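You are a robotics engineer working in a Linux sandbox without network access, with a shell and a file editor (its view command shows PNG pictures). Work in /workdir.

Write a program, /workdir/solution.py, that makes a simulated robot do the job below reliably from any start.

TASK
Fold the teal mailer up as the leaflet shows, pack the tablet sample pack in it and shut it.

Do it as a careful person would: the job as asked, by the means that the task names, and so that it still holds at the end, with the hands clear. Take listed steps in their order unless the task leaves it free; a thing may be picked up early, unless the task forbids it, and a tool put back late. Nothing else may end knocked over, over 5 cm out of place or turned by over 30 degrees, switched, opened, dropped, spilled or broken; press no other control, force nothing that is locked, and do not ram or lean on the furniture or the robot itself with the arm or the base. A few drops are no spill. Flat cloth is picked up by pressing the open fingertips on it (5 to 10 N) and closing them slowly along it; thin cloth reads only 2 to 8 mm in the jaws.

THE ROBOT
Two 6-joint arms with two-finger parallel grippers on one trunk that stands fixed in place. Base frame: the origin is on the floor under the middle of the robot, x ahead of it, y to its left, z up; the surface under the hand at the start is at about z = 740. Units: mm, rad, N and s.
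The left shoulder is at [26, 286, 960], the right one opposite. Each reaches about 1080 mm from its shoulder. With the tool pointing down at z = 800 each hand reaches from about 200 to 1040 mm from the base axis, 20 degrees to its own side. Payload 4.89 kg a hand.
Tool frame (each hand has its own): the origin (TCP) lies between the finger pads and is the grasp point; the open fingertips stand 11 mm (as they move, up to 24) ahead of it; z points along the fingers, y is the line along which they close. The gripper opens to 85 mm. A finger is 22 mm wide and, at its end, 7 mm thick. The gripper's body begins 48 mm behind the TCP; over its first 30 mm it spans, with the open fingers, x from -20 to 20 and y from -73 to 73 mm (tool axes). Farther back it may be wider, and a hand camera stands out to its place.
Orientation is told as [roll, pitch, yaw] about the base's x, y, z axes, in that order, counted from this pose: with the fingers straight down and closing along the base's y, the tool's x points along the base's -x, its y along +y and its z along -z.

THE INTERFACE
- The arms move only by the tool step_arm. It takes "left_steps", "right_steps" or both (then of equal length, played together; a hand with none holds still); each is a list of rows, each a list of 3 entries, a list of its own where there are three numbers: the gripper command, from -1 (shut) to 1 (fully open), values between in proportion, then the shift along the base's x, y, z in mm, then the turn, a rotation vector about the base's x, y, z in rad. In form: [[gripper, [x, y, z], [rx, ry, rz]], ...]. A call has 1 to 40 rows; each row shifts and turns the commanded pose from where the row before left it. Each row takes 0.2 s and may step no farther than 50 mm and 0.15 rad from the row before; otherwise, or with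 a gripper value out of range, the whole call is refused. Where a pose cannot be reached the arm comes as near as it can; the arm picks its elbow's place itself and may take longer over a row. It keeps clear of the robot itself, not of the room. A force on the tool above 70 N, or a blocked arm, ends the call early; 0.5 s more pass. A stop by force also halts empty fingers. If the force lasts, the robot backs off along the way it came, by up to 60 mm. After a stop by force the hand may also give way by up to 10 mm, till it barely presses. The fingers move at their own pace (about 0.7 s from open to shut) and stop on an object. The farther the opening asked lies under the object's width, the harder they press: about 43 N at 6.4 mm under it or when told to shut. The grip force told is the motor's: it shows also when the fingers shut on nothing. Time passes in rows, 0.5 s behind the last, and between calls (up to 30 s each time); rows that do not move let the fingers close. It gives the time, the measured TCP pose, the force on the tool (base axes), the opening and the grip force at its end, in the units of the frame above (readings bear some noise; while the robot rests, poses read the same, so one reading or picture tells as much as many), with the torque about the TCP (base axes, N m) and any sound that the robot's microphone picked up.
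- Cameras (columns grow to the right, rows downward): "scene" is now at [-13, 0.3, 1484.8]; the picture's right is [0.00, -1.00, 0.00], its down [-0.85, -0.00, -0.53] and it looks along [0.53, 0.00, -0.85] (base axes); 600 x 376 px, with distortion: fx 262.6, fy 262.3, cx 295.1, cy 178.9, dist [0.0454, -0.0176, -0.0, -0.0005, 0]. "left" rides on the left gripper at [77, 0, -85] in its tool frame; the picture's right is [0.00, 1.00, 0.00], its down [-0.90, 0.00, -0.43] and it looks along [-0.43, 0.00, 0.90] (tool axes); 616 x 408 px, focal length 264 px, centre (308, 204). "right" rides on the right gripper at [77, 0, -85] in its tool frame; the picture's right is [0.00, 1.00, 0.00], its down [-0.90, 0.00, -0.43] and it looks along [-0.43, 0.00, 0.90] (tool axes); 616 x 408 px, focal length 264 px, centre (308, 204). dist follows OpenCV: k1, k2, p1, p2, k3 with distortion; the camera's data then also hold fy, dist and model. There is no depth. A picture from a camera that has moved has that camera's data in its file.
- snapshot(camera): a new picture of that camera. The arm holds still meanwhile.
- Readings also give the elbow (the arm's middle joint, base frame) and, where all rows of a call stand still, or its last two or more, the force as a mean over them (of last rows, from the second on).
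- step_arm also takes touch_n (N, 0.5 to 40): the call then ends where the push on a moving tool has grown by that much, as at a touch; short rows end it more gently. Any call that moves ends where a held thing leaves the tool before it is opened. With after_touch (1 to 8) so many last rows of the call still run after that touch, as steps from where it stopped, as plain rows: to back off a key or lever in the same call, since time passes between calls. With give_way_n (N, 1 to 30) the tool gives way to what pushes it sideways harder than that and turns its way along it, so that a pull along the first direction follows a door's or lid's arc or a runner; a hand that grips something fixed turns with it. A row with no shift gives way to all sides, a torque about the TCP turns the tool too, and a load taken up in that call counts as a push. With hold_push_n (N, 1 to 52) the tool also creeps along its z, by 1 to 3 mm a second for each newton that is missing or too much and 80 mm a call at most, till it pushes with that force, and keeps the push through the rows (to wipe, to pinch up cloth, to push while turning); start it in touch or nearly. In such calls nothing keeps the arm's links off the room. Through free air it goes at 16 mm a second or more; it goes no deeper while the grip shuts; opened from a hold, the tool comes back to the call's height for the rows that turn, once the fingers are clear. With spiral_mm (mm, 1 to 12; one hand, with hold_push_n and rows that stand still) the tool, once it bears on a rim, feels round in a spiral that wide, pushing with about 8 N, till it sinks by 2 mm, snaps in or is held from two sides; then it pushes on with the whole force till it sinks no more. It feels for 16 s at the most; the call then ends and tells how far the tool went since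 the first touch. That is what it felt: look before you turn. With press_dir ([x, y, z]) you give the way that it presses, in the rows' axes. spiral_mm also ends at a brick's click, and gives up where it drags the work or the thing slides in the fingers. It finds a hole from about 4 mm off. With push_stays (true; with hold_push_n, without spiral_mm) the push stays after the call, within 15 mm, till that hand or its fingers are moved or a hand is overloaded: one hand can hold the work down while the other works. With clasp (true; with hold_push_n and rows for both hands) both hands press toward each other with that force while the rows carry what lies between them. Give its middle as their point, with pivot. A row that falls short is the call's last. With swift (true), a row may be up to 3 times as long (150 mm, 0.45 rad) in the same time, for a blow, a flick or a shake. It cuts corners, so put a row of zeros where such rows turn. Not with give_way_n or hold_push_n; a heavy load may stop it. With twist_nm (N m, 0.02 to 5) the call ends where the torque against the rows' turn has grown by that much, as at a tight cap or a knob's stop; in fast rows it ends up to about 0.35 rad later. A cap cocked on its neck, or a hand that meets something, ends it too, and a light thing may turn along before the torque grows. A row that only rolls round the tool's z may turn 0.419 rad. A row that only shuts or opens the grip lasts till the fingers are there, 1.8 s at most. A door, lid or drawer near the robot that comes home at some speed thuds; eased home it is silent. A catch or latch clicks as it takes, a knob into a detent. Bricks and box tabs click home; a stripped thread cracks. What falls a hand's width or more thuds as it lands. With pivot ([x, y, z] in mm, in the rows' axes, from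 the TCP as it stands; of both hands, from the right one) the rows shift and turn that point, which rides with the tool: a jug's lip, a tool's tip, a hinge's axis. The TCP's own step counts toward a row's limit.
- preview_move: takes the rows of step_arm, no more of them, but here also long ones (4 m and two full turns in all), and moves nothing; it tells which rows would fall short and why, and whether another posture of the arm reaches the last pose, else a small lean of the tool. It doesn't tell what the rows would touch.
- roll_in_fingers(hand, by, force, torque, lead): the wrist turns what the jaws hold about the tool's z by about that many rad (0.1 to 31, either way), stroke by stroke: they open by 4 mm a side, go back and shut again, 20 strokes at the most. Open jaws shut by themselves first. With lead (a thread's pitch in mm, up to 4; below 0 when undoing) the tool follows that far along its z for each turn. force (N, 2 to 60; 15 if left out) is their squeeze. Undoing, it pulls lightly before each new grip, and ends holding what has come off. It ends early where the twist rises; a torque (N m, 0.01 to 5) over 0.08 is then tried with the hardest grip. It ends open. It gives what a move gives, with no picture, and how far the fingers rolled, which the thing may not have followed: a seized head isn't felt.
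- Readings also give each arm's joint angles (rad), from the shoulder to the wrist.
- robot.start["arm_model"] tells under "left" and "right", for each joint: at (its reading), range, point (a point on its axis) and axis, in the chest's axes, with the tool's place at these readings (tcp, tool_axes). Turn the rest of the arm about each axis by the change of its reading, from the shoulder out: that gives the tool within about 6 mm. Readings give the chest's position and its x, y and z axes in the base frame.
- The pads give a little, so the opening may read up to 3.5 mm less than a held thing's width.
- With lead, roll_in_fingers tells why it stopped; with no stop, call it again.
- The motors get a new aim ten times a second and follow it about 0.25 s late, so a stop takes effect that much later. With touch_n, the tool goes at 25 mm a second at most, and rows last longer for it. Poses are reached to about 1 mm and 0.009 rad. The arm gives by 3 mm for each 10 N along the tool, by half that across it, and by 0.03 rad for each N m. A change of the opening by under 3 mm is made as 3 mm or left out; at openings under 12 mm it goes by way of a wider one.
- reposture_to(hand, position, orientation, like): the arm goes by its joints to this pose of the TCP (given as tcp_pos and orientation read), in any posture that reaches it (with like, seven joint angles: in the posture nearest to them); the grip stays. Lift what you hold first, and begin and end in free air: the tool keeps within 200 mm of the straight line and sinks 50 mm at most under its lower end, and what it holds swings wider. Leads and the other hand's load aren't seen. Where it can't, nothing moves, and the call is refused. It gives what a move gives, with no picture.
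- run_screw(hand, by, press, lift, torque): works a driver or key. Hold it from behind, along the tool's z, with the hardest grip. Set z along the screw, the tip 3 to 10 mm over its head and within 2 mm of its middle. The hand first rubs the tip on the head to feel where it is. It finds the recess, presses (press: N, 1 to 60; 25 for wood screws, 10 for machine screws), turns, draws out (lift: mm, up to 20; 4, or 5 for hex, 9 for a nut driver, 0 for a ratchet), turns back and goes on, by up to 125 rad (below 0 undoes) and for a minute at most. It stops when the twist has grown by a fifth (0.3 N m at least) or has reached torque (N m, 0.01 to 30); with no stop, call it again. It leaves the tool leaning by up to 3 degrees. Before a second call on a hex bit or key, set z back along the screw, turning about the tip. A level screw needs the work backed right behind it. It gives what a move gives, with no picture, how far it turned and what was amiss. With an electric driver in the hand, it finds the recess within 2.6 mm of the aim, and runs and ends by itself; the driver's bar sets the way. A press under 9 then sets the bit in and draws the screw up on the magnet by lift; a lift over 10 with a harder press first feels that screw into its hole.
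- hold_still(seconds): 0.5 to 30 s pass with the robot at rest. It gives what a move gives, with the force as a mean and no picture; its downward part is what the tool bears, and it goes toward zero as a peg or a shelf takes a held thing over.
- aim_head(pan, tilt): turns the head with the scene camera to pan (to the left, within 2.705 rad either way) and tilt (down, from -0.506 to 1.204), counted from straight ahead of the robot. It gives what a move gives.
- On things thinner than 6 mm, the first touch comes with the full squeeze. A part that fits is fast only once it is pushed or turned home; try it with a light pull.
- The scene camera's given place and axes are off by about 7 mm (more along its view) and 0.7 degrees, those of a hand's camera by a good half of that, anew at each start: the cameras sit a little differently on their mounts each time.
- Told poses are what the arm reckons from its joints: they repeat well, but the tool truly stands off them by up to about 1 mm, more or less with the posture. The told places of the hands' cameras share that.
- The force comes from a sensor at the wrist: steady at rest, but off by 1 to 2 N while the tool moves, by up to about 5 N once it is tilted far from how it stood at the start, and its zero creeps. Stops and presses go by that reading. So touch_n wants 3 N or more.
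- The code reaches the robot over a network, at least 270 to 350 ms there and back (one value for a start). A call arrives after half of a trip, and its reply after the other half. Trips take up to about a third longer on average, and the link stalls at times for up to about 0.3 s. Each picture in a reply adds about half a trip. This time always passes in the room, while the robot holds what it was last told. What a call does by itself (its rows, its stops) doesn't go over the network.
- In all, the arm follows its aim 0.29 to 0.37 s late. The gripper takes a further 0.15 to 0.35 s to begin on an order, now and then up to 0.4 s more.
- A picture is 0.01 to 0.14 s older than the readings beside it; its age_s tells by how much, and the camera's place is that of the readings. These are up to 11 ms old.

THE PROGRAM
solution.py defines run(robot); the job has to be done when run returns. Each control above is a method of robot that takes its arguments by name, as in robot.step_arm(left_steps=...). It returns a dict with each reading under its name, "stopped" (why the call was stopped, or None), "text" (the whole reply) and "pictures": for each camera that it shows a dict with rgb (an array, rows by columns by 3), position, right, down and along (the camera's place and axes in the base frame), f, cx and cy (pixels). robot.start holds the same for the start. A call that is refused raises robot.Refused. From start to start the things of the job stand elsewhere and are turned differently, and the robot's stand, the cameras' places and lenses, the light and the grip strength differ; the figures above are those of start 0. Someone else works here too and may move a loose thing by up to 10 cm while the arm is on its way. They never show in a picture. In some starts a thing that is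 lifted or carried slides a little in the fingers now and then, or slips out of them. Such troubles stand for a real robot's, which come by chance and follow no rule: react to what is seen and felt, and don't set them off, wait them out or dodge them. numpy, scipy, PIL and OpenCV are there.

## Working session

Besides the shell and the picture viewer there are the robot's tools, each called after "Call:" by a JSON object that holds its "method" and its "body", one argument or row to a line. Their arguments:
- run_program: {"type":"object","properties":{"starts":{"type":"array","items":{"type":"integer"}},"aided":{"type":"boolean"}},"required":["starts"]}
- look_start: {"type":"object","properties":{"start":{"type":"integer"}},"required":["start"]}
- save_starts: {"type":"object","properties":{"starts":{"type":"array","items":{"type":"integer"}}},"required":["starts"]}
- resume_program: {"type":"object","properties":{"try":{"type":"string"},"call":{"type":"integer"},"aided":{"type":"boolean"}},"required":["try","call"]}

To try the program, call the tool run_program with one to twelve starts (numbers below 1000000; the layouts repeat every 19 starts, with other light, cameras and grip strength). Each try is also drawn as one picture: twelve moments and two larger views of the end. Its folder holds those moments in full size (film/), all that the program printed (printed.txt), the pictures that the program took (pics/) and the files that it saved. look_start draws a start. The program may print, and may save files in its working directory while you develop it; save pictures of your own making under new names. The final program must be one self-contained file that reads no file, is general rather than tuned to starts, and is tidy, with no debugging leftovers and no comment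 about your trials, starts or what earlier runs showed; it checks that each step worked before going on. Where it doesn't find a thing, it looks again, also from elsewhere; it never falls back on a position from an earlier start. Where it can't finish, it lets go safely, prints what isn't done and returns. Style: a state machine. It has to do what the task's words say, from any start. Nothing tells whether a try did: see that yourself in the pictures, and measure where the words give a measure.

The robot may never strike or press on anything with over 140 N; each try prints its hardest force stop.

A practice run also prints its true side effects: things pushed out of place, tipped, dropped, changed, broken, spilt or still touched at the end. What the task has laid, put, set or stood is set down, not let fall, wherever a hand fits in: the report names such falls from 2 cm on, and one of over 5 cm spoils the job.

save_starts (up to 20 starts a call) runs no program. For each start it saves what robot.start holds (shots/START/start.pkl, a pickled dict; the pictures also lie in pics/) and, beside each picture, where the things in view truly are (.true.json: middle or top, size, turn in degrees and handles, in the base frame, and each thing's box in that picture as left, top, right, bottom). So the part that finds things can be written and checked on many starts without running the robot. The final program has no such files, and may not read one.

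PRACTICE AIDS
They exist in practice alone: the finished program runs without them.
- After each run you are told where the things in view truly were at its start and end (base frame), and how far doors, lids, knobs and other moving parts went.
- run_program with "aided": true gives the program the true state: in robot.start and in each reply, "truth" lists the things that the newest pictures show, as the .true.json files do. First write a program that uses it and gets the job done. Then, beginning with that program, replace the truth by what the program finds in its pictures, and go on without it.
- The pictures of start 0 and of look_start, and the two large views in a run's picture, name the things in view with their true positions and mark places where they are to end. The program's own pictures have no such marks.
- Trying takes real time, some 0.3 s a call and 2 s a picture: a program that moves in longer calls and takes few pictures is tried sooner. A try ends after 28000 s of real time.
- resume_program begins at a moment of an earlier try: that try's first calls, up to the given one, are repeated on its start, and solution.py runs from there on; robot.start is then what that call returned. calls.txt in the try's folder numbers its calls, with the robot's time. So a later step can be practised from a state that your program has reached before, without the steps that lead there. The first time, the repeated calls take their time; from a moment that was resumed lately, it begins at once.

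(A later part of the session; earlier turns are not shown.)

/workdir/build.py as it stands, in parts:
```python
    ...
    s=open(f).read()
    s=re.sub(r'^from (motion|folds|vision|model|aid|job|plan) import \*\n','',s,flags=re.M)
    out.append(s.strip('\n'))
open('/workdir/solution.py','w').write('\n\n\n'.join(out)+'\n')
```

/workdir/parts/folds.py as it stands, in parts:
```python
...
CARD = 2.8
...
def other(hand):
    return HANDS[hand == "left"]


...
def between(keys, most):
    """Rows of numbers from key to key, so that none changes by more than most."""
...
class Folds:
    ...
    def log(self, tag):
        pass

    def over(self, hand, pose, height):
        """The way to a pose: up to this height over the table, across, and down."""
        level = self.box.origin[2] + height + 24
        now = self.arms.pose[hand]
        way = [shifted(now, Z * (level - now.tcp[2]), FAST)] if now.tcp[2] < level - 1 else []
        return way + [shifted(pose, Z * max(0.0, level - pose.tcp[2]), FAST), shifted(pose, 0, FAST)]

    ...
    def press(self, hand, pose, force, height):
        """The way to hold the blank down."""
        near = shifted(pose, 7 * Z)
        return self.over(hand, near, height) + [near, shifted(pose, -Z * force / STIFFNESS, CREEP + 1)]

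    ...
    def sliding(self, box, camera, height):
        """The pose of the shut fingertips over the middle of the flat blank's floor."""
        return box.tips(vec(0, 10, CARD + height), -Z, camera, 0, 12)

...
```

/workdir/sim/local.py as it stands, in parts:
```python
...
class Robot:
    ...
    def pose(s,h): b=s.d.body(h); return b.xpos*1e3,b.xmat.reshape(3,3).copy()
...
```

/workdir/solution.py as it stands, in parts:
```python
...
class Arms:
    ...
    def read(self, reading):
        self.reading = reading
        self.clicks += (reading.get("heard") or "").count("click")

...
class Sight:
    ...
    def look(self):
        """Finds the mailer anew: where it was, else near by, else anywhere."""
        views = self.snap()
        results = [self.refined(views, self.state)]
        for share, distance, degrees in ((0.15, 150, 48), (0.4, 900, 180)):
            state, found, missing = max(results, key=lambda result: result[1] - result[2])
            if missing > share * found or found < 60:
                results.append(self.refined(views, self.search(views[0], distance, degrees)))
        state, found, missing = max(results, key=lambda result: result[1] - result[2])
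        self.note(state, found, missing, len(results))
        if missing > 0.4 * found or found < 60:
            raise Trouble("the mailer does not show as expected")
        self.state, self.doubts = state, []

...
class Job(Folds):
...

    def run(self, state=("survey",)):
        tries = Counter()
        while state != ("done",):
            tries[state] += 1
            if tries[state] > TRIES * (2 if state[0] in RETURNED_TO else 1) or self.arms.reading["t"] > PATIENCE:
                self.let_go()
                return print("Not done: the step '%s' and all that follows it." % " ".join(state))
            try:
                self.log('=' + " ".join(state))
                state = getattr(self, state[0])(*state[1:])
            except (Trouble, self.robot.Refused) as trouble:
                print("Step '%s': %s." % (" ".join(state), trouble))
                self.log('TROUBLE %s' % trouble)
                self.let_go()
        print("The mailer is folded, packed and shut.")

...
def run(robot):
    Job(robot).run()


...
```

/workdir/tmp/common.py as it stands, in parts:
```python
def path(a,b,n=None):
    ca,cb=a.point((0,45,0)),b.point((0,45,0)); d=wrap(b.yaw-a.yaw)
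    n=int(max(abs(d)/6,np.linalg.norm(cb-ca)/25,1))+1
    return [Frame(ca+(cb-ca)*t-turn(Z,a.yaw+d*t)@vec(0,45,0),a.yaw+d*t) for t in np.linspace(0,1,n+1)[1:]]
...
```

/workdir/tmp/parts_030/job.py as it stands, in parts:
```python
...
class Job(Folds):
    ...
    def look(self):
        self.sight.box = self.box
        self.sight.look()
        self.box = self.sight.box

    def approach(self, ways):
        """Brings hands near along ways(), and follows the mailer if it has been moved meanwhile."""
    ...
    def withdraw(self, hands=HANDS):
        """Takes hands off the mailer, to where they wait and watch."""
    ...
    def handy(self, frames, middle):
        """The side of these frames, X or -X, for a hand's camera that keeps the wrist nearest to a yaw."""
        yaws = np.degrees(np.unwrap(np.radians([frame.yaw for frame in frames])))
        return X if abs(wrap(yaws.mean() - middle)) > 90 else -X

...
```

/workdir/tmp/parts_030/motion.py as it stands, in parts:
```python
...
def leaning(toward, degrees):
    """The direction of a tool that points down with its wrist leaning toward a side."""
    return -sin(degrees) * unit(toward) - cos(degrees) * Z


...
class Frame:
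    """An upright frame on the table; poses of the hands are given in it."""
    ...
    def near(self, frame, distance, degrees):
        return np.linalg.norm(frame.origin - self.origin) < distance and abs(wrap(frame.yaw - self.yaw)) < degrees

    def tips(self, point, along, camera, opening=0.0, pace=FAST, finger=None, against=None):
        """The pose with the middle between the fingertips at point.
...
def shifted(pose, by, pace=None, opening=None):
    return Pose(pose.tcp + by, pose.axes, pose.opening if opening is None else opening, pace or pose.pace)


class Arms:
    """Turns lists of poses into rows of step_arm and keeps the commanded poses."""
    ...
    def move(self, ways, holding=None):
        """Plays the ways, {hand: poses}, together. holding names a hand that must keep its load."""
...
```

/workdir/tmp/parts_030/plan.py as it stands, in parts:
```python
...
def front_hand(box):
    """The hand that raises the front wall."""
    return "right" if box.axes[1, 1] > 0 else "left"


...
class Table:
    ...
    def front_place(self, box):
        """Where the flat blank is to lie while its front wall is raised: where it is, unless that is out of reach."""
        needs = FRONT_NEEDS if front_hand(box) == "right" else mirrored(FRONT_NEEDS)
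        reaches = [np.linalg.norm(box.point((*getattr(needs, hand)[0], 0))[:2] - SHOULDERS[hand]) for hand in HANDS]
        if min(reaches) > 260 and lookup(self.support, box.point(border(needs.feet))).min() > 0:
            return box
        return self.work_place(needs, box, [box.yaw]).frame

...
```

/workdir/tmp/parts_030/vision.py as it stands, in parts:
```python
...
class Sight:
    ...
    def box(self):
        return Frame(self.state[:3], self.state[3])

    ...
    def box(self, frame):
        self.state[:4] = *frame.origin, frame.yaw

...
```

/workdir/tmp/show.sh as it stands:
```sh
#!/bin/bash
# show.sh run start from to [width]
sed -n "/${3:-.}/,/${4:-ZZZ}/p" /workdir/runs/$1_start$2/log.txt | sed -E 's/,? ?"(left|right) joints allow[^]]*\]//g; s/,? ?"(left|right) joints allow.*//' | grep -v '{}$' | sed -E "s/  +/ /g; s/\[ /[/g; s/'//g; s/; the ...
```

Call:
{"method": "resume_program", "body": {
  "try": "031_start7",
  "call": 20,
  "aided": true
}}

```text
start 7: the program ran to its end; ended at 133 s after 63 calls; force stops 2, the hardest at 70 N; side effects: none; picture: runs/032_start7/film.png
truly, at the start (base frame, mm): teal mailer middle [457.0, -170.0, 741.0], turned -108.0 degrees; tablet sample pack middle [594.0, 111.0, 754.0], turned 74.0 degrees; teal mailer inside top [461.0, -171.0, 743.0], turned -108.0 degrees; teal mailer right lid wing middle [587.0, -318.0, 741.0], turned to 0.0 degrees (shut 90.0, open 0.0); teal mailer tuck flap middle [691.0, -244.0, 741.0], turned to -0.0 degrees (shut 90.0, open 0.0); yellow plug middle [520.0, -494.0, 747.0], turned 0.0 degrees; teal mailer lid middle [616.0, -220.0, 741.0], turned to -0.0 degrees (shut 90.0, open 0.0); teal mailer right back ear middle [502.0, -304.0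, 741.0], turned to 0.0 degrees (shut 90.0, open 0.0); red plug middle [480.0, -538.0, 747.0], turned 0.0 degrees; green plug middle [440.0, -494.0, 747.0], turned 0.0 degrees; teal mailer back wall middle [538.0, -195.0, 741.0], turned to -0.0 degrees (shut 90.0, open 0.0); teal mailer left lid wing middle [648.0, -123.0, 741.0], turned to 0.0 degrees (shut 90.0, open 0.0); teal mailer right wall top middle [412.0, -315.0, 741.0], turned to 0.0 degrees (shut 90.0, open 0.0); teal mailer right inner wall middle [403.0, -344.0, 741.0], turned to 0.0 degrees (shut 90.0, open 0.0); teal mailer right outer wall middle [421.0, -285.0, 741.0], turned to -0.0 degrees (shut 90.0, open 0.0); teal mailer left inner wall middle [512.0, 4.0, 741.0], turned to 0.0 degrees (shut 90.0, open 0.0)
truly, at the end (base frame, mm): teal mailer middle [405.0, -165.0, 742.0], turned -110.0 degrees; tablet sample pack middle [671.0, 127.0, 754.0], turned 87.0 degrees; teal mailer inside top [408.0, -166.0, 743.0], turned -110.0 degrees; teal mailer front wall middle [326.0, -136.0, 742.0], turned to 0.3 degrees (shut 90.0, open 0.0); teal mailer back wall middle [484.0, -194.0, 742.0], turned to 0.0 degrees (shut 90.0, open 0.0); teal mailer right outer wall middle [363.0, -278.0, 742.0], turned to 0.1 degrees (shut 90.0, open 0.0); teal mailer right front ear middle [287.0, -244.0, 742.0], turned to 0.2 degrees (shut 90.0, open 0.0); teal mailer left outer wall middle [447.0, -51.0, 742.0], turned to 0.0 degrees (shut 90.0, open 0.0); teal mailer left front ear middle [367.0, -29.0, 742.0], turned to 0.4 degrees (shut 90.0, open 0.0); teal mailer right wall top middle [352.0, -307.0, 742.0], turned to -0.0 degrees (shut 90.0, open 0.0); teal mailer right back ear middle [442.0, -301.0, 742.0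], turned to 0.4 degrees (shut 90.0, open 0.0); teal mailer left wall top middle [457.0, -22.0, 742.0], turned to 0.0 degrees (shut 90.0, open 0.0); teal mailer left back ear middle [522.0, -86.0, 742.0], turned to 0.5 degrees (shut 90.0, open 0.0); teal mailer right inner wall middle [341.0, -336.0, 742.0], turned to 0.0 degrees (shut 90.0, open 0.0); teal mailer lid middle [561.0, -223.0, 742.0], turned to 0.0 degrees (shut 90.0, open 0.0); teal mailer left inner wall middle [468.0, 6.0, 742.0], turned to 0.0 degrees (shut 90.0, open 0.0)
truly, parts that move: teal mailer right lid wing turns from 90 (shut) to 0 (open) degrees: 0 at the start, 0 to 0 on the way, 0 at the end; teal mailer tuck flap turns from 90 (shut) to 0 (open) degrees: -0 at the start, -0 to -0 on the way, -0 at the end; teal mailer lid turns from 90 (shut) to 0 (open) degrees: -0 at the start, -0.1 to -0 on the way, 0 at the end; teal mailer right back ear turns from 90 (shut) to 0 (open) degrees: 0 at the start, 0 to 0.4 on the way, 0.4 at the end; teal mailer back wall turns from 90 (shut) to 0 (open) degrees: -0 at the start, -0 to -0 on the way, 0 at the end; teal mailer left lid wing turns from 90 (shut) to 0 (open) degrees: 0 at the start, 0 to 0.3 on the way, 0.3 at the end; teal mailer right wall top turns from 90 (shut) to 0 (open) degrees: 0 at the start, 0 to 0 on the way, -0 at the end; teal mailer right inner wall turns from 90 (shut) to 0 (open) degrees: 0 at the start, 0 to 0 on the way, 0 at the end
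```

```bash
cd /workdir; grep -v "stops so far" $(ls -d runs/032*)/log.txt | cut -c1-200
```

```text
      see 1 [ 0.4 -0.1] -1.0 650 24 
lean25 8N [45.  0.  0.] ok [-0.5 -0.2  3.7] [-3.1  0.6  5.2] [18.  0.  0.] 0
lean25 8N [-45.  -0.  -0.] ok [ 0.2 -1.3  4.2] [ 2.3 -1.8  3.5] [-22.   1.   0.] 0
vert 5N [45.  0.  0.] stopped in row 4 (right hand): the force [-0.8 -0.2  4.5] [-0.8 -0.2  4.5] [4. 0. 0.] 0
vert 5N [-45.  -0.  -0.] ok [-1.6 -0.7  8.6] [ 3.  -0.9  8.7] [-19.   0.   0.] 0
vert 12N slow [45.  0.  0.] stopped in row 5 (right hand): the force [-3.7 -1.9 16.6] [-3.7 -1.9 16.6] [4. 1. 0.] 0
vert 12N slow [-45.  -0.  -0.] ok [-3.4 -1.8 16.6] [ 5.6 -1.5 14.1] [-25.   1.   0.] 0
lean25 open across [45.  0.  0.] ok [-3.3 -0.3 12.3] [-5.6  0.6 11.1] [35.  0.  0.] -1
lean25 open across [-45.  -0.  -0.] ok [-0.6 -1.4  9.5] [ 4.7 -0.8  9.3] [-38.   0.   0.] 0
vert open across 6N [45.  0.  0.] ok [-2.2 -0.6  9. ] [-4.   0.2  8.5] [27.  1.  0.] -1
vert open across 6N [-45.  -0.  -0.] ok [-2.1 -0.5  8.2] [ 3.7 -0.4  7.3] [-29.   0.   0.] 0
lean45 8N [45.  0.  0.] ok [-2.3  0.2 13.1] [-5.8  0.6 12. ] [25.  0.  0.] 0
lean45 8N [-45.  -0.  -0.] ok [ 1.7 -2.  10.2] [ 6.3 -1.6  9.6] [-32.   1.   0.] 0
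```

```bash
cd /workdir; python - <<'E'
import sys; sys.path.insert(0,'tmp')
from sub import *
between('parts/folds.py','    def sliding(self','    def front_wall_start','''    def sliding(self, heading, camera):
        """The pose of two fingertips side by side on the flat blank, trailing as they go toward a heading."""
        return Frame(self.box.origin, heading).tips(CARD * Z, leaning(X, 25), camera, 60, against=Z)

    def slide(self, hand, pose, goal):
        """Drags the flat blank to a goal by the friction of the fingertips, which slip a little on it."""
        self.arms.move({hand: self.press(hand, pose, 10, 40)})
        self.arms.move({hand: [shifted(self.arms.pose[hand], 1.2 * (goal.origin - self.box.origin), 12)]})
        self.box = goal
        self.log('slid')

''')
between('parts/job.py','        hand = other(front_hand(self.box))\n','        self.withdraw()\n        self.look()\n        return ("park_pack",)\n\n    def front_wall','''        hand, planned, goal = other(front_hand(self.box)), self.box, self.table.front_place(self.box)
        heading = np.degrees(np.arctan2(*(goal.origin - planned.origin)[1::-1]))
        camera = self.handy([Frame(goal.origin, heading)], Arms.FREE_YAW[hand])
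        self.approach(lambda: {hand: self.over(hand, shifted(self.sliding(heading, camera), 65 * Z), 65)})
        if self.box.near(planned, 15, 6):
            self.slide(hand, self.sliding(heading, camera), goal)
''')
E
grep -n "glide" parts/*.py | cut -c1-120; ./mk.sh "Dev.LIMIT=200\nDevSight.HELP=False\nDev.STOP='=front_wall'"
```

```text
parts/job.py:98:            self.carry(hand, None, glide(self.box, self.work), escort=other(hand))
parts/plan.py:67:def glide(first, last):
parts/plan.py:137:            return glide(first, a) + glide(a, b) + glide(b, last)
parts/plan.py:149:        frames = [first] + glide(first, box) + self.route(box, self.back.frame)
parts/plan.py:151:        needed += [f.point(border(BLANK_PARTS[0])) for f in glide(self.back.frame, self.sides.frame)]
```

Call:
{"method": "run_program", "body": {
  "starts": [3,7,10],
  "aided": true
}}

```text
start 3: the program ran to its end; ended at 50 s after 30 calls; force stops 0; side effects: none; picture: runs/033_start3/film.png
truly, at the start (base frame, mm): teal mailer middle [708.0, -123.0, 741.0], turned -41.0 degrees; tablet sample pack middle [656.0, 158.0, 754.0], turned -104.0 degrees; teal mailer inside top [710.0, -120.0, 743.0], turned -41.0 degrees; teal mailer front wall middle [652.0, -186.0, 741.0], turned to 0.0 degrees (shut 90.0, open 0.0); teal mailer left inner wall middle [571.0, -3.0, 741.0], turned to 0.0 degrees (shut 90.0, open 0.0); teal mailer left back ear middle [676.0, 15.0, 741.0], turned to 0.0 degrees (shut 90.0, open 0.0); teal mailer left lid wing middle [742.0, 70.0, 741.0], turned to 0.0 degrees (shut 90.0, open 0.0); teal mailer right front ear middle [739.0, -261.0, 741.0], turned to -0.0 degrees (shut 90.0, open 0.0); teal mailer left wall top middle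 [594.0, -23.0, 741.0], turned to 0.0 degrees (shut 90.0, open 0.0); teal mailer left front ear middle [567.0, -109.0, 741.0], turned to -0.0 degrees (shut 90.0, open 0.0); teal mailer left outer wall middle [617.0, -43.0, 741.0], turned to -0.0 degrees (shut 90.0, open 0.0); mailer leaflet middle [906.0, 225.0, 873.0], turned -38.0 degrees; teal mailer right outer wall middle [799.0, -203.0, 741.0], turned to -0.0 degrees (shut 90.0, open 0.0); teal mailer right wall top middle [822.0, -224.0, 741.0], turned to 0.0 degrees (shut 90.0, open 0.0); teal mailer lid middle [818.0, 2.0, 741.0], turned to -0.0 degrees (shut 90.0, open 0.0)
truly, at the end (base frame, mm): teal mailer middle [718.0, -112.0, 742.0], turned -42.0 degrees; tablet sample pack middle [604.0, 255.0, 754.0], turned -58.0 degrees; teal mailer inside top [720.0, -109.0, 743.0], turned -42.0 degrees; teal mailer right front ear middle [749.0, -250.0, 742.0], turned to 0.0 degrees (shut 90.0, open 0.0); teal mailer left lid wing middle [753.0, 81.0, 742.0], turned to 0.0 degrees (shut 90.0, open 0.0); mailer leaflet middle [906.0, 225.0, 873.0], turned -38.0 degrees; teal mailer left back ear middle [687.0, 26.0, 742.0], turned to 0.0 degrees (shut 90.0, open 0.0); teal mailer front wall middle [662.0, -175.0, 742.0], turned to 0.1 degrees (shut 90.0, open 0.0); teal mailer right outer wall middle [808.0, -193.0, 742.0], turned to 0.3 degrees (shut 90.0, open 0.0); teal mailer right wall top middle [831.0, -213.0, 742.0], turned to -0.0 degrees (shut 90.0, open 0.0); teal mailer right inner wall middle [854.0, -233.0, 742.0], turned to -0.0 degrees (shut 90.0, open 0.0); teal mailer lid middle [828.0, 12.0, 742.0], turned to -0.0 degrees (shut 90.0, open 0.0); teal mailer back wall middle [774.0, -49.0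, 742.0], turned to 0.0 degrees (shut 90.0, open 0.0); teal mailer left wall top middle [604.0, -12.0, 742.0], turned to -0.0 degrees (shut 90.0, open 0.0); teal mailer left outer wall middle [627.0, -32.0, 742.0], turned to 0.2 degrees (shut 90.0, open 0.0); teal mailer tuck flap middle [880.0, 71.0, 742.0], turned to 0.0 degrees (shut 90.0, open 0.0)
truly, parts that move: teal mailer front wall turns from 90 (shut) to 0 (open) degrees: 0 at the start, 0 to 0.1 on the way, 0.1 at the end; teal mailer left inner wall turns from 90 (shut) to 0 (open) degrees: 0 at the start, 0 to 0 on the way, -0 at the end; teal mailer left back ear turns from 90 (shut) to 0 (open) degrees: 0 at the start, 0 to 0 on the way, 0 at the end; teal mailer left lid wing turns from 90 (shut) to 0 (open) degrees: 0 at the start, 0 to 0 on the way, 0 at the end; teal mailer right front ear turns from 90 (shut) to 0 (open) degrees: -0 at the start, -0 to -0 on the way, 0 at the end; teal mailer left wall top turns from 90 (shut) to 0 (open) degrees: 0 at the start, 0 to 0 on the way, -0 at the end; teal mailer left front ear turns from 90 (shut) to 0 (open) degrees: -0 at the start, -0 to -0 on the way, 0 at the end; teal mailer left outer wall turns from 90 (shut) to 0 (open) degrees: -0 at the start, -0 to 0.2 on the way, 0.2 at the end

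start 7: the program ran to its end; ended at 57 s after 32 calls; force stops 0; side effects: none; picture: runs/033_start7/film.png
truly, at the start (base frame, mm): teal mailer middle [457.0, -170.0, 741.0], turned -108.0 degrees; tablet sample pack middle [594.0, 111.0, 754.0], turned 74.0 degrees; teal mailer inside top [461.0, -171.0, 743.0], turned -108.0 degrees; teal mailer right lid wing middle [587.0, -318.0, 741.0], turned to 0.0 degrees (shut 90.0, open 0.0); teal mailer tuck flap middle [691.0, -244.0, 741.0], turned to -0.0 degrees (shut 90.0, open 0.0); yellow plug middle [520.0, -494.0, 747.0], turned 0.0 degrees; teal mailer lid middle [616.0, -220.0, 741.0], turned to -0.0 degrees (shut 90.0, open 0.0); teal mailer right back ear middle [502.0, -304.0, 741.0], turned to 0.0 degrees (shut 90.0, open 0.0); red plug middle [480.0, -538.0, 747.0], turned 0.0 degrees; green plug middle [440.0, -494.0, 747.0], turned 0.0 degrees; teal mailer back wall middle [538.0, -195.0, 741.0], turned to -0.0 degrees (shut 90.0, open 0.0); teal mailer left lid wing middle [648.0, -123.0, 741.0], turned to 0.0 degrees (shut 90.0, open 0.0); teal mailer right wall top middle [412.0, -315.0, 741.0], turned to 0.0 degrees (shut 90.0, open 0.0); teal mailer right inner wall middle [403.0, -344.0, 741.0], turned to 0.0 degrees (shut 90.0, open 0.0); teal mailer right outer wall middle [421.0, -285.0, 741.0], turned to -0.0 degrees (shut 90.0, open 0.0); teal mailer left inner wall middle [512.0, 4.0, 741.0], turned to 0.0 degrees (shut 90.0, open 0.0)
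truly, at the end (base frame, mm): teal mailer middle [502.0, -170.0, 742.0], turned -109.0 degrees; tablet sample pack middle [664.0, 126.0, 754.0], turned 89.0 degrees; teal mailer inside top [506.0, -171.0, 743.0], turned -109.0 degrees; teal mailer left wall top middle [551.0, -26.0, 742.0], turned to -0.0 degrees (shut 90.0, open 0.0); teal mailer left inner wall middle [560.0, 3.0, 742.0], turned to -0.0 degrees (shut 90.0, open 0.0); teal mailer left outer wall middle [541.0, -55.0, 742.0], turned to 0.3 degrees (shut 90.0, open 0.0); teal mailer left front ear middle [460.0, -35.0, 742.0], turned to 0.0 degrees (shut 90.0, open 0.0); teal mailer right back ear middle [544.0, -305.0, 742.0], turned to 0.0 degrees (shut 90.0, open 0.0); teal mailer right inner wall middle [444.0, -342.0, 742.0], turned to -0.0 degrees (shut 90.0, open 0.0); teal mailer right wall top middle [454.0, -314.0, 742.0], turned to -0.0 degrees (shut 90.0, open 0.0); teal mailer right outer wall middle [464.0, -285.0, 742.0], turned to 0.1 degrees (shut 90.0, open 0.0); teal mailer right lid wing middle [629.0, -320.0, 742.0], turned to 0.0 degrees (shut 90.0, open 0.0); yellow plug middle [520.0, -494.0, 747.0], turned 0.0 degrees; teal mailer left back ear middle [617.0, -87.0, 742.0], turned to 0.0 degrees (shut 90.0, open 0.0); green plug middle [440.0, -494.0, 747.0], turned 0.0 degrees; teal mailer front wall middle [423.0, -143.0, 742.0], turned to 0.3 degrees (shut 90.0, open 0.0)
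truly, parts that move: teal mailer right lid wing turns from 90 (shut) to 0 (open) degrees: 0 at the start, 0 to 0 on the way, 0 at the end; teal mailer tuck flap turns from 90 (shut) to 0 (open) degrees: -0 at the start, -0 to -0 on the way, -0 at the end; teal mailer lid turns from 90 (shut) to 0 (open) degrees: -0 at the start, -0 to -0 on the way, -0 at the end; teal mailer right back ear turns from 90 (shut) to 0 (open) degrees: 0 at the start, 0 to 0 on the way, 0 at the end; teal mailer back wall turns from 90 (shut) to 0 (open) degrees: -0 at the start, -0 to -0 on the way, 0 at the end; teal mailer left lid wing turns from 90 (shut) to 0 (open) degrees: 0 at the start, 0 to 0.1 on the way, 0.1 at the end; teal mailer right wall top turns from 90 (shut) to 0 (open) degrees: 0 at the start, 0 to 0 on the way, -0 at the end; teal mailer right inner wall turns from 90 (shut) to 0 (open) degrees: 0 at the start, 0 to 0 on the way, -0 at the end
Step 'park_pack': stopped in row 7 (left hand): the held thing left the tool; the commanded pose is now the measured one.

start 10: the program ran to its end; ended at 53 s after 30 calls; force stops 0; side effects: none; picture: runs/033_start10/film.png
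truly, at the start (base frame, mm): teal mailer middle [399.0, -222.0, 741.0], turned -79.0 degrees; tablet sample pack middle [402.0, 102.0, 754.0], turned 131.0 degrees; teal mailer inside top [403.0, -221.0, 743.0], turned -79.0 degrees; teal mailer right inner wall middle [434.0, -401.0, 741.0], turned to 0.0 degrees (shut 90.0, open 0.0); teal mailer right back ear middle [503.0, -319.0, 741.0], turned to 0.0 degrees (shut 90.0, open 0.0); teal mailer right wall top middle [429.0, -371.0, 741.0], turned to 0.0 degrees (shut 90.0, open 0.0); teal mailer right outer wall middle [423.0, -341.0, 741.0], turned to -0.0 degrees (shut 90.0, open 0.0); teal mailer right lid wing middle [583.0, -290.0, 741.0], turned to 0.0 degrees (shut 90.0, open 0.0); yellow plug middle [470.0, -544.0, 747.0], turned 0.0 degrees; teal mailer right front ear middle [340.0, -351.0, 741.0], turned to -0.0 degrees (shut 90.0, open 0.0); green plug middle [390.0, -544.0, 747.0], turned 0.0 degrees; teal mailer back wall middle [482.0, -206.0, 741.0], turned to -0.0 degrees (shut 90.0, open 0.0); red plug middle [430.0, -588.0, 747.0], turned 0.0 degrees; teal mailer lid middle [563.0, -190.0, 741.0], turned to -0.0 degrees (shut 90.0, open 0.0); blue plug middle [350.0, -588.0, 747.0], turned 0.0 degrees; teal mailer front wall middle [317.0, -238.0, 741.0], turned to 0.0 degrees (shut 90.0, open 0.0)
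truly, at the end (base frame, mm): teal mailer middle [444.0, -158.0, 742.0], turned -83.0 degrees; tablet sample pack middle [640.0, 116.0, 754.0], turned 84.0 degrees; teal mailer inside top [448.0, -158.0, 743.0], turned -83.0 degrees; teal mailer right wall top middle [463.0, -309.0, 742.0], turned to 0.0 degrees (shut 90.0, open 0.0); teal mailer right inner wall middle [467.0, -339.0, 742.0], turned to 0.0 degrees (shut 90.0, open 0.0); teal mailer right outer wall middle [459.0, -278.0, 742.0], turned to 0.0 degrees (shut 90.0, open 0.0); teal mailer left inner wall middle [421.0, 22.0, 742.0], turned to -0.0 degrees (shut 90.0, open 0.0); teal mailer left wall top middle [425.0, -8.0, 742.0], turned to -0.0 degrees (shut 90.0, open 0.0); teal mailer left back ear middle [511.0, -34.0, 742.0], turned to 0.3 degrees (shut 90.0, open 0.0); teal mailer left outer wall middle [429.0, -38.0, 742.0], turned to 0.2 degrees (shut 90.0, open 0.0); teal mailer right back ear middle [541.0, -262.0, 742.0], turned to 0.4 degrees (shut 90.0, open 0.0); teal mailer right front ear middle [377.0, -283.0, 742.0], turned to 0.0 degrees (shut 90.0, open 0.0); teal mailer left lid wing middle [597.0, -36.0, 742.0], turned to 0.1 degrees (shut 90.0, open 0.0); teal mailer left front ear middle [347.0, -55.0, 742.0], turned to 0.0 degrees (shut 90.0, open 0.0); teal mailer right lid wing middle [623.0, -238.0, 742.0], turned to 0.1 degrees (shut 90.0, open 0.0); teal mailer back wall middle [528.0, -148.0, 742.0], turned to 0.0 degrees (shut 90.0, open 0.0)
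truly, parts that move: teal mailer right inner wall turns from 90 (shut) to 0 (open) degrees: 0 at the start, 0 to 0 on the way, 0 at the end; teal mailer right back ear turns from 90 (shut) to 0 (open) degrees: 0 at the start, 0 to 0.4 on the way, 0.4 at the end; teal mailer right wall top turns from 90 (shut) to 0 (open) degrees: 0 at the start, 0 to 0 on the way, 0 at the end; teal mailer right outer wall turns from 90 (shut) to 0 (open) degrees: -0 at the start, -0 to -0 on the way, 0 at the end; teal mailer right lid wing turns from 90 (shut) to 0 (open) degrees: 0 at the start, 0 to 0.1 on the way, 0.1 at the end; teal mailer right front ear turns from 90 (shut) to 0 (open) degrees: -0 at the start, -0 to -0 on the way, 0 at the end; teal mailer back wall turns from 90 (shut) to 0 (open) degrees: -0 at the start, -0 to -0 on the way, 0 at the end; teal mailer lid turns from 90 (shut) to 0 (open) degrees: -0 at the start, -0 to -0 on the way, -0 at the end
```

```bash
cd /workdir; for s in 3 7 10; do tmp/show.sh 033 $s =slide_blank =front_wall 200; done
```

```text
 35.0 =slide_blank #20 l[-1,-1,1] w0 r[-1,-1,-1] w0 [-1 0 1] 0 0 
 see 1 [-0.2 0.1] 0.1 501 27 
 45.6 slid l[1,-6,9] w60 r[0,-1,-1] w0 [0 -4 1] -1 0 
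 see 1 [-0.8 -0.2] -1.0 666 8 
 48.9 =park_pack #30 l[0,-1,1] w0 r[0,-1,0] w0 [-1 0 2] -1 0 
 pack True 1.86 [-1.8 -2.5 14. ] -1.0
 48.9 margin 5 15 [605. 255. 740.] l[0,-1,1] w0 r[0,-1,0] w0 [-1 0 2] -1 0 
 48.9 =front_wall #30 l[0,-1,1] w0 r[0,-1,0] w0 [-1 0 2] -1 0 
 41.0 =slide_blank #22 l[0,0,0] w0 r[-1,1,1] w0 [0 0 1] -1 0 
 see 1 [0.7 -0.4] -0.8 499 31 
 53.0 slid l[0,0,0] w0 r[1,-6,12] w62 [1 -3 1] -2 0 
 see 1 [0.5 -0.2] -1.0 664 15 
 56.0 =park_pack #32 l[0,0,0] w0 r[-1,1,0] w0 [1 0 2] -1 0 
 pack True 1.74 [-2.2 -1.6 14. ] 1.0
 56.0 margin 15 25 [670. 130. 740.] l[0,0,0] w0 r[-1,1,0] w0 [1 0 2] -1 0 
 56.0 =front_wall #32 l[0,0,0] w0 r[-1,1,0] w0 [1 0 2] -1 0 
 35.2 =slide_blank #20 l[-1,0,0] w0 r[0,0,0] w0 [-1 0 1] 1 0 
 see 1 [-1.5 -0.6] 0.8 450 22 
 48.3 slid l[2,-4,9] w59 r[0,0,0] w0 [12 -13 1] -3 0 
 see 1 [-1.2 -0.3] 0.7 669 13 
 51.6 =park_pack #30 l[-1,-1,0] w0 r[0,0,0] w0 [-1 0 2] 1 0 
 pack True 1.78 [5.6 5.1 14. ] 1.0
 51.6 margin 25 25 [645. 110. 740.] l[-1,-1,0] w0 r[0,0,0] w0 [-1 0 2] 1 0 
 51.6 =front_wall #30 l[-1,-1,0] w0 r[0,0,0] w0 [-1 0 2] 1 0 
```

```bash
cd /workdir; cat > mkfinal.py <<'E'
import re,ast
HEAD='''"""Folds the teal mailer, packs the tablet sample pack in it and shuts it.

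Arms plays lists of hand poses, Folds holds the motions of each step in the mailer's frame, Sight fits a model of the
mailer to the pictures, Table plans where on the table the work is done, and Job is the state machine that joins them.
Lengths are in mm and angles in degrees. The mailer's frame lies under the middle of its floor, with X to its right
side and Y to its back wall.
"""'''
out=[]
for f in 'motion folds vision plan job'.split():
    s=open('/workdir/parts/%s.py'%f).read()
    s=re.sub(r'^from (motion|folds|vision|model|aid|job|plan) import \*\n','',s,flags=re.M)
    s=re.sub(r'^ *self\.(log\(|note\(|score = ).*\n','',s,flags=re.M)
    s=re.sub(r'    def (log|note)\(self, .*\):\n        pass\n\n','',s)
    out.append(s.strip('\n'))
s=HEAD+'\n'+'\n\n\n'.join(out)+'\n'
a='''    def run(self, state=("survey",)):\n        tries = Counter()\n'''
assert a in s
s=s.replace(a,'''    def run(self):\n        state, tries = ("survey",), Counter()\n''')
ast.parse(s)
assert 'self.log' not in s and 'self.note' not in s and 'truth' not in s
open('/workdir/solution.py','w').write(s)
names=[n.name for n in ast.walk(ast.parse(s)) if isinstance(n,(ast.FunctionDef,ast.ClassDef))]+re.findall(r'^\s*([A-Z_]{3,}) =',s,flags=re.M)
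print(len(s.splitlines()),'lines; used once:',[n for n in names if len(re.findall(r'\b%s\b'%n,s))<2])
E
python mkfinal.py; python -m pyflakes solution.py 2>&1 | head; python -c "import solution"; awk 'length>130' solution.py | wc -l; cp solution.py tmp/final_v1.py
```

```text
1556 lines; used once: []
python3.13: No module named pyflakes
10
```

Call:
{"method": "run_program", "body": {
  "starts": [1007,1008,1010,1011,1014,1016,1017,1018,1019,1020,1023,1025]
}}

```text
start 1007: the program ran to its end; ended at 613 s after 266 calls; force stops 0; side effects: none; picture: runs/034_start1007/film.png
truly, at the start (base frame, mm): teal mailer middle [462.0, -131.0, 741.0], turned -58.0 degrees; tablet sample pack middle [450.0, 107.0, 754.0], turned -131.0 degrees; teal mailer inside top [465.0, -129.0, 743.0], turned -58.0 degrees; teal mailer right inner wall middle [559.0, -285.0, 741.0], turned to 0.0 degrees (shut 90.0, open 0.0); teal mailer right wall top middle [543.0, -259.0, 741.0], turned to 0.0 degrees (shut 90.0, open 0.0); teal mailer right outer wall middle [526.0, -233.0, 741.0], turned to -0.0 degrees (shut 90.0, open 0.0); teal mailer left lid wing middle [549.0, 45.0, 741.0], turned to 0.0 degrees (shut 90.0, open 0.0); teal mailer right front ear middle [453.0, -272.0, 741.0], turned to -0.0 degrees (shut 90.0, open 0.0); teal mailer right back ear middle [593.0, -184.0, 741.0], turned to 0.0 degrees (shut 90.0, open 0.0); yellow plug middle [470.0, -544.0, 747.0], turned 0.0 degrees; teal mailer tuck flap middle [669.0, 0.0, 741.0], turned to -0.0 degrees (shut 90.0, open 0.0); teal mailer left back ear middle [470.0, 10.0, 741.0], turned to 0.0 degrees (shut 90.0, open 0.0); teal mailer lid middle [602.0, -42.0, 741.0], turned to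 -0.0 degrees (shut 90.0, open 0.0); teal mailer right lid wing middle [658.0, -128.0, 741.0], turned to 0.0 degrees (shut 90.0, open 0.0); mailer leaflet middle [844.0, -129.0, 873.0], turned -81.0 degrees; green plug middle [390.0, -544.0, 747.0], turned 0.0 degrees
truly, at the end (base frame, mm): teal mailer right wall top middle [480.0, -178.0, 796.0], turned to 93.5 degrees (shut 90.0, open 0.0); teal mailer left wall top middle [477.0, 2.0, 796.0], turned to 92.4 degrees (shut 90.0, open 0.0); teal mailer right outer wall middle [480.0, -181.0, 769.0], turned to 89.5 degrees (shut 90.0, open 0.0); teal mailer left outer wall middle [477.0, 6.0, 769.0], turned to 89.5 degrees (shut 90.0, open 0.0); teal mailer right inner wall middle [480.0, -174.0, 769.0], turned to 85.8 degrees (shut 90.0, open 0.0); teal mailer right lid wing middle [481.0, -168.0, 774.0], turned to 95.3 degrees (shut 90.0, open 0.0); teal mailer left inner wall middle [477.0, -2.0, 769.0], turned to 86.8 degrees (shut 90.0, open 0.0); teal mailer left lid wing middle [477.0, -8.0, 774.0], turned to 95.1 degrees (shut 90.0, open 0.0); teal mailer lid middle [479.0, -88.0, 794.0], turned to 91.4 degrees (shut 90.0, open 0.0); teal mailer front wall middle [422.0, -89.0, 769.0], turned to 89.3 degrees (shut 90.0, open 0.0); teal mailer tuck flap middle [425.0, -89.0, 768.0], turned to 88.1 degrees (shut 90.0, open 0.0); teal mailer back wall middle [535.0, -87.0, 769.0], turned to 91.0 degrees (shut 90.0, open 0.0); yellow plug middle [470.0, -544.0, 747.0], turned 0.0 degrees; green plug middle [390.0, -544.0, 747.0], turned 0.0 degrees; red plug middle [430.0, -588.0, 747.0], turned 0.0 degrees; blue plug middle [350.0, -588.0, 747.0], turned 0.0 degrees
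truly, parts that move: teal mailer right inner wall turns from 90 (shut) to 0 (open) degrees: 0 at the start, 0 to 102.4 on the way, 85.8 at the end; teal mailer right wall top turns from 90 (shut) to 0 (open) degrees: 0 at the start, 0 to 99.3 on the way, 93.5 at the end; teal mailer right outer wall turns from 90 (shut) to 0 (open) degrees: -0 at the start, -0 to 90.5 on the way, 89.5 at the end; teal mailer left lid wing turns from 90 (shut) to 0 (open) degrees: 0 at the start, 0 to 164.7 on the way, 95.1 at the end; teal mailer right front ear turns from 90 (shut) to 0 (open) degrees: -0 at the start, -15.6 to 151.6 on the way, 89.5 at the end; teal mailer right back ear turns from 90 (shut) to 0 (open) degrees: 0 at the start, -61.3 to 151 on the way, 89.5 at the end; teal mailer tuck flap turns from 90 (shut) to 0 (open) degrees: -0 at the start, -0 to 107 on the way, 88.1 at the end; teal mailer left back ear turns from 90 (shut) to 0 (open) degrees: 0 at the start, -61.3 to 148.3 on the way, 89.5 at the end
Step 'pack': the pack is not between the fingers.
The mailer is folded, packed and shut.

start 1008: the program ran to its end; ended at 542 s after 241 calls; force stops 0; side effects: none; picture: runs/034_start1008/film.png
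truly, at the start (base frame, mm): teal mailer middle [445.0, -94.0, 741.0], turned 177.0 degrees; tablet sample pack middle [346.0, 159.0, 754.0], turned 46.0 degrees; teal mailer inside top [445.0, -98.0, 743.0], turned 177.0 degrees; teal mailer left lid wing middle [539.0, -266.0, 741.0], turned to 0.0 degrees (shut 90.0, open 0.0); teal mailer left back ear middle [556.0, -181.0, 741.0], turned to 0.0 degrees (shut 90.0, open 0.0); mailer leaflet middle [814.0, -98.0, 873.0], turned -89.0 degrees; teal mailer left inner wall middle [627.0, -102.0, 741.0], turned to 0.0 degrees (shut 90.0, open 0.0); teal mailer tuck flap middle [434.0, -338.0, 741.0], turned to -0.0 degrees (shut 90.0, open 0.0); teal mailer left wall top middle [597.0, -100.0, 741.0], turned to 0.0 degrees (shut 90.0, open 0.0); teal mailer lid middle [438.0, -260.0, 741.0], turned to -0.0 degrees (shut 90.0, open 0.0); teal mailer left outer wall middle [566.0, -99.0, 741.0], turned to -0.0 degrees (shut 90.0, open 0.0); yellow plug middle [420.0, -444.0, 747.0], turned 0.0 degrees; teal mailer back wall middle [441.0, -178.0, 741.0], turned to -0.0 degrees (shut 90.0, open 0.0); wiring chart middle [767.0, -686.0, 873.0], turned -90.0 degrees; red plug middle [380.0, -488.0, 747.0], turned 0.0 degrees; teal mailer left front ear middle [563.0, -16.0, 741.0], turned to -0.0 degrees (shut 90.0, open 0.0)
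truly, at the end (base frame, mm): teal mailer right wall top middle [477.0, -34.0, 796.0], turned to 92.6 degrees (shut 90.0, open 0.0); teal mailer left wall top middle [470.0, 146.0, 796.0], turned to 92.3 degrees (shut 90.0, open 0.0); teal mailer right outer wall middle [478.0, -38.0, 769.0], turned to 89.5 degrees (shut 90.0, open 0.0); teal mailer left outer wall middle [470.0, 149.0, 769.0], turned to 89.5 degrees (shut 90.0, open 0.0); teal mailer right inner wall middle [477.0, -31.0, 769.0], turned to 86.6 degrees (shut 90.0, open 0.0); teal mailer right lid wing middle [477.0, -24.0, 774.0], turned to 94.7 degrees (shut 90.0, open 0.0); teal mailer left inner wall middle [471.0, 142.0, 769.0], turned to 86.9 degrees (shut 90.0, open 0.0); teal mailer left lid wing middle [471.0, 136.0, 774.0], turned to 96.0 degrees (shut 90.0, open 0.0); teal mailer lid middle [474.0, 56.0, 794.0], turned to 91.3 degrees (shut 90.0, open 0.0); teal mailer front wall middle [417.0, 54.0, 769.0], turned to 89.3 degrees (shut 90.0, open 0.0); teal mailer tuck flap middle [420.0, 54.0, 768.0], turned to 88.2 degrees (shut 90.0, open 0.0); teal mailer back wall middle [530.0, 58.0, 769.0], turned to 91.1 degrees (shut 90.0, open 0.0); yellow plug middle [420.0, -444.0, 747.0], turned 0.0 degrees; mailer leaflet middle [814.0, -98.0, 873.0], turned -89.0 degrees; green plug middle [340.0, -444.0, 747.0], turned 0.0 degrees; red plug middle [380.0, -488.0, 747.0], turned 0.0 degrees
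truly, parts that move: teal mailer left lid wing turns from 90 (shut) to 0 (open) degrees: 0 at the start, 0 to 166.4 on the way, 96 at the end; teal mailer left back ear turns from 90 (shut) to 0 (open) degrees: 0 at the start, -53.8 to 149.7 on the way, 89.4 at the end; teal mailer left inner wall turns from 90 (shut) to 0 (open) degrees: 0 at the start, 0 to 108.7 on the way, 86.9 at the end; teal mailer tuck flap turns from 90 (shut) to 0 (open) degrees: -0 at the start, -0 to 117 on the way, 88.2 at the end; teal mailer left wall top turns from 90 (shut) to 0 (open) degrees: 0 at the start, -0.7 to 98.2 on the way, 92.3 at the end; teal mailer lid turns from 90 (shut) to 0 (open) degrees: -0 at the start, -22 to 91.3 on the way, 91.3 at the end; teal mailer left outer wall turns from 90 (shut) to 0 (open) degrees: -0 at the start, -0 to 90.5 on the way, 89.5 at the end; teal mailer back wall turns from 90 (shut) to 0 (open) degrees: -0 at the start, -0.1 to 154.9 on the way, 91.1 at the end
The mailer is folded, packed and shut.

start 1010: the program ran to its end; ended at 563 s after 256 calls; force stops 0; side effects: none; picture: runs/034_start1010/film.png
truly, at the start (base frame, mm): teal mailer middle [708.0, -123.0, 741.0], turned -41.0 degrees; tablet sample pack middle [656.0, 158.0, 754.0], turned -104.0 degrees; teal mailer inside top [710.0, -120.0, 743.0], turned -41.0 degrees; teal mailer left inner wall middle [571.0, -3.0, 741.0], turned to 0.0 degrees (shut 90.0, open 0.0); teal mailer front wall middle [652.0, -186.0, 741.0], turned to 0.0 degrees (shut 90.0, open 0.0); teal mailer left wall top middle [594.0, -23.0, 741.0], turned to 0.0 degrees (shut 90.0, open 0.0); teal mailer right front ear middle [739.0, -261.0, 741.0],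 turned to -0.0 degrees (shut 90.0, open 0.0); teal mailer left back ear middle [676.0, 15.0, 741.0], turned to 0.0 degrees (shut 90.0, open 0.0); teal mailer left outer wall middle [617.0, -43.0, 741.0], turned to -0.0 degrees (shut 90.0, open 0.0); teal mailer left front ear middle [567.0, -109.0, 741.0], turned to -0.0 degrees (shut 90.0, open 0.0); teal mailer left lid wing middle [742.0, 70.0, 741.0], turned to 0.0 degrees (shut 90.0, open 0.0); teal mailer right outer wall middle [799.0, -203.0, 741.0], turned to -0.0 degrees (shut 90.0, open 0.0); teal mailer right wall top middle [822.0, -224.0, 741.0], turned to 0.0 degrees (shut 90.0, open 0.0); teal mailer right inner wall middle [844.0, -244.0, 741.0], turned to 0.0 degrees (shut 90.0, open 0.0); teal mailer back wall middle [763.0, -60.0, 741.0], turned to -0.0 degrees (shut 90.0, open 0.0); teal mailer lid middle [818.0, 2.0, 741.0], turned to -0.0 degrees (shut 90.0, open 0.0)
truly, at the end (base frame, mm): teal mailer left wall top middle [566.0, 17.0, 796.0], turned to 92.3 degrees (shut 90.0, open 0.0); teal mailer right wall top middle [679.0, -124.0, 796.0], turned to 93.6 degrees (shut 90.0, open 0.0); teal mailer left outer wall middle [564.0, 20.0, 769.0], turned to 89.5 degrees (shut 90.0, open 0.0); teal mailer right outer wall middle [681.0, -126.0, 769.0], turned to 89.5 degrees (shut 90.0, open 0.0); teal mailer left lid wing middle [572.0, 10.0, 774.0], turned to 91.8 degrees (shut 90.0, open 0.0); teal mailer left inner wall middle [568.0, 14.0, 769.0], turned to 87.0 degrees (shut 90.0, open 0.0); teal mailer right inner wall middle [677.0, -121.0, 769.0], turned to 85.6 degrees (shut 90.0, open 0.0); teal mailer right lid wing middle [673.0, -116.0, 774.0], turned to 95.8 degrees (shut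 90.0, open 0.0); teal mailer lid middle [623.0, -53.0, 794.0], turned to 91.1 degrees (shut 90.0, open 0.0); teal mailer front wall middle [578.0, -89.0, 769.0], turned to 89.1 degrees (shut 90.0, open 0.0); teal mailer tuck flap middle [581.0, -87.0, 768.0], turned to 88.5 degrees (shut 90.0, open 0.0); teal mailer back wall middle [666.0, -18.0, 769.0], turned to 91.3 degrees (shut 90.0, open 0.0); green plug middle [944.0, -392.0, 747.0], turned 45.0 degrees; yellow plug middle [1000.0, -336.0, 747.0], turned 45.0 degrees; blue plug middle [946.0, -451.0, 747.0], turned 45.0 degrees; red plug middle [1003.0, -395.0, 747.0], turned 45.0 degrees
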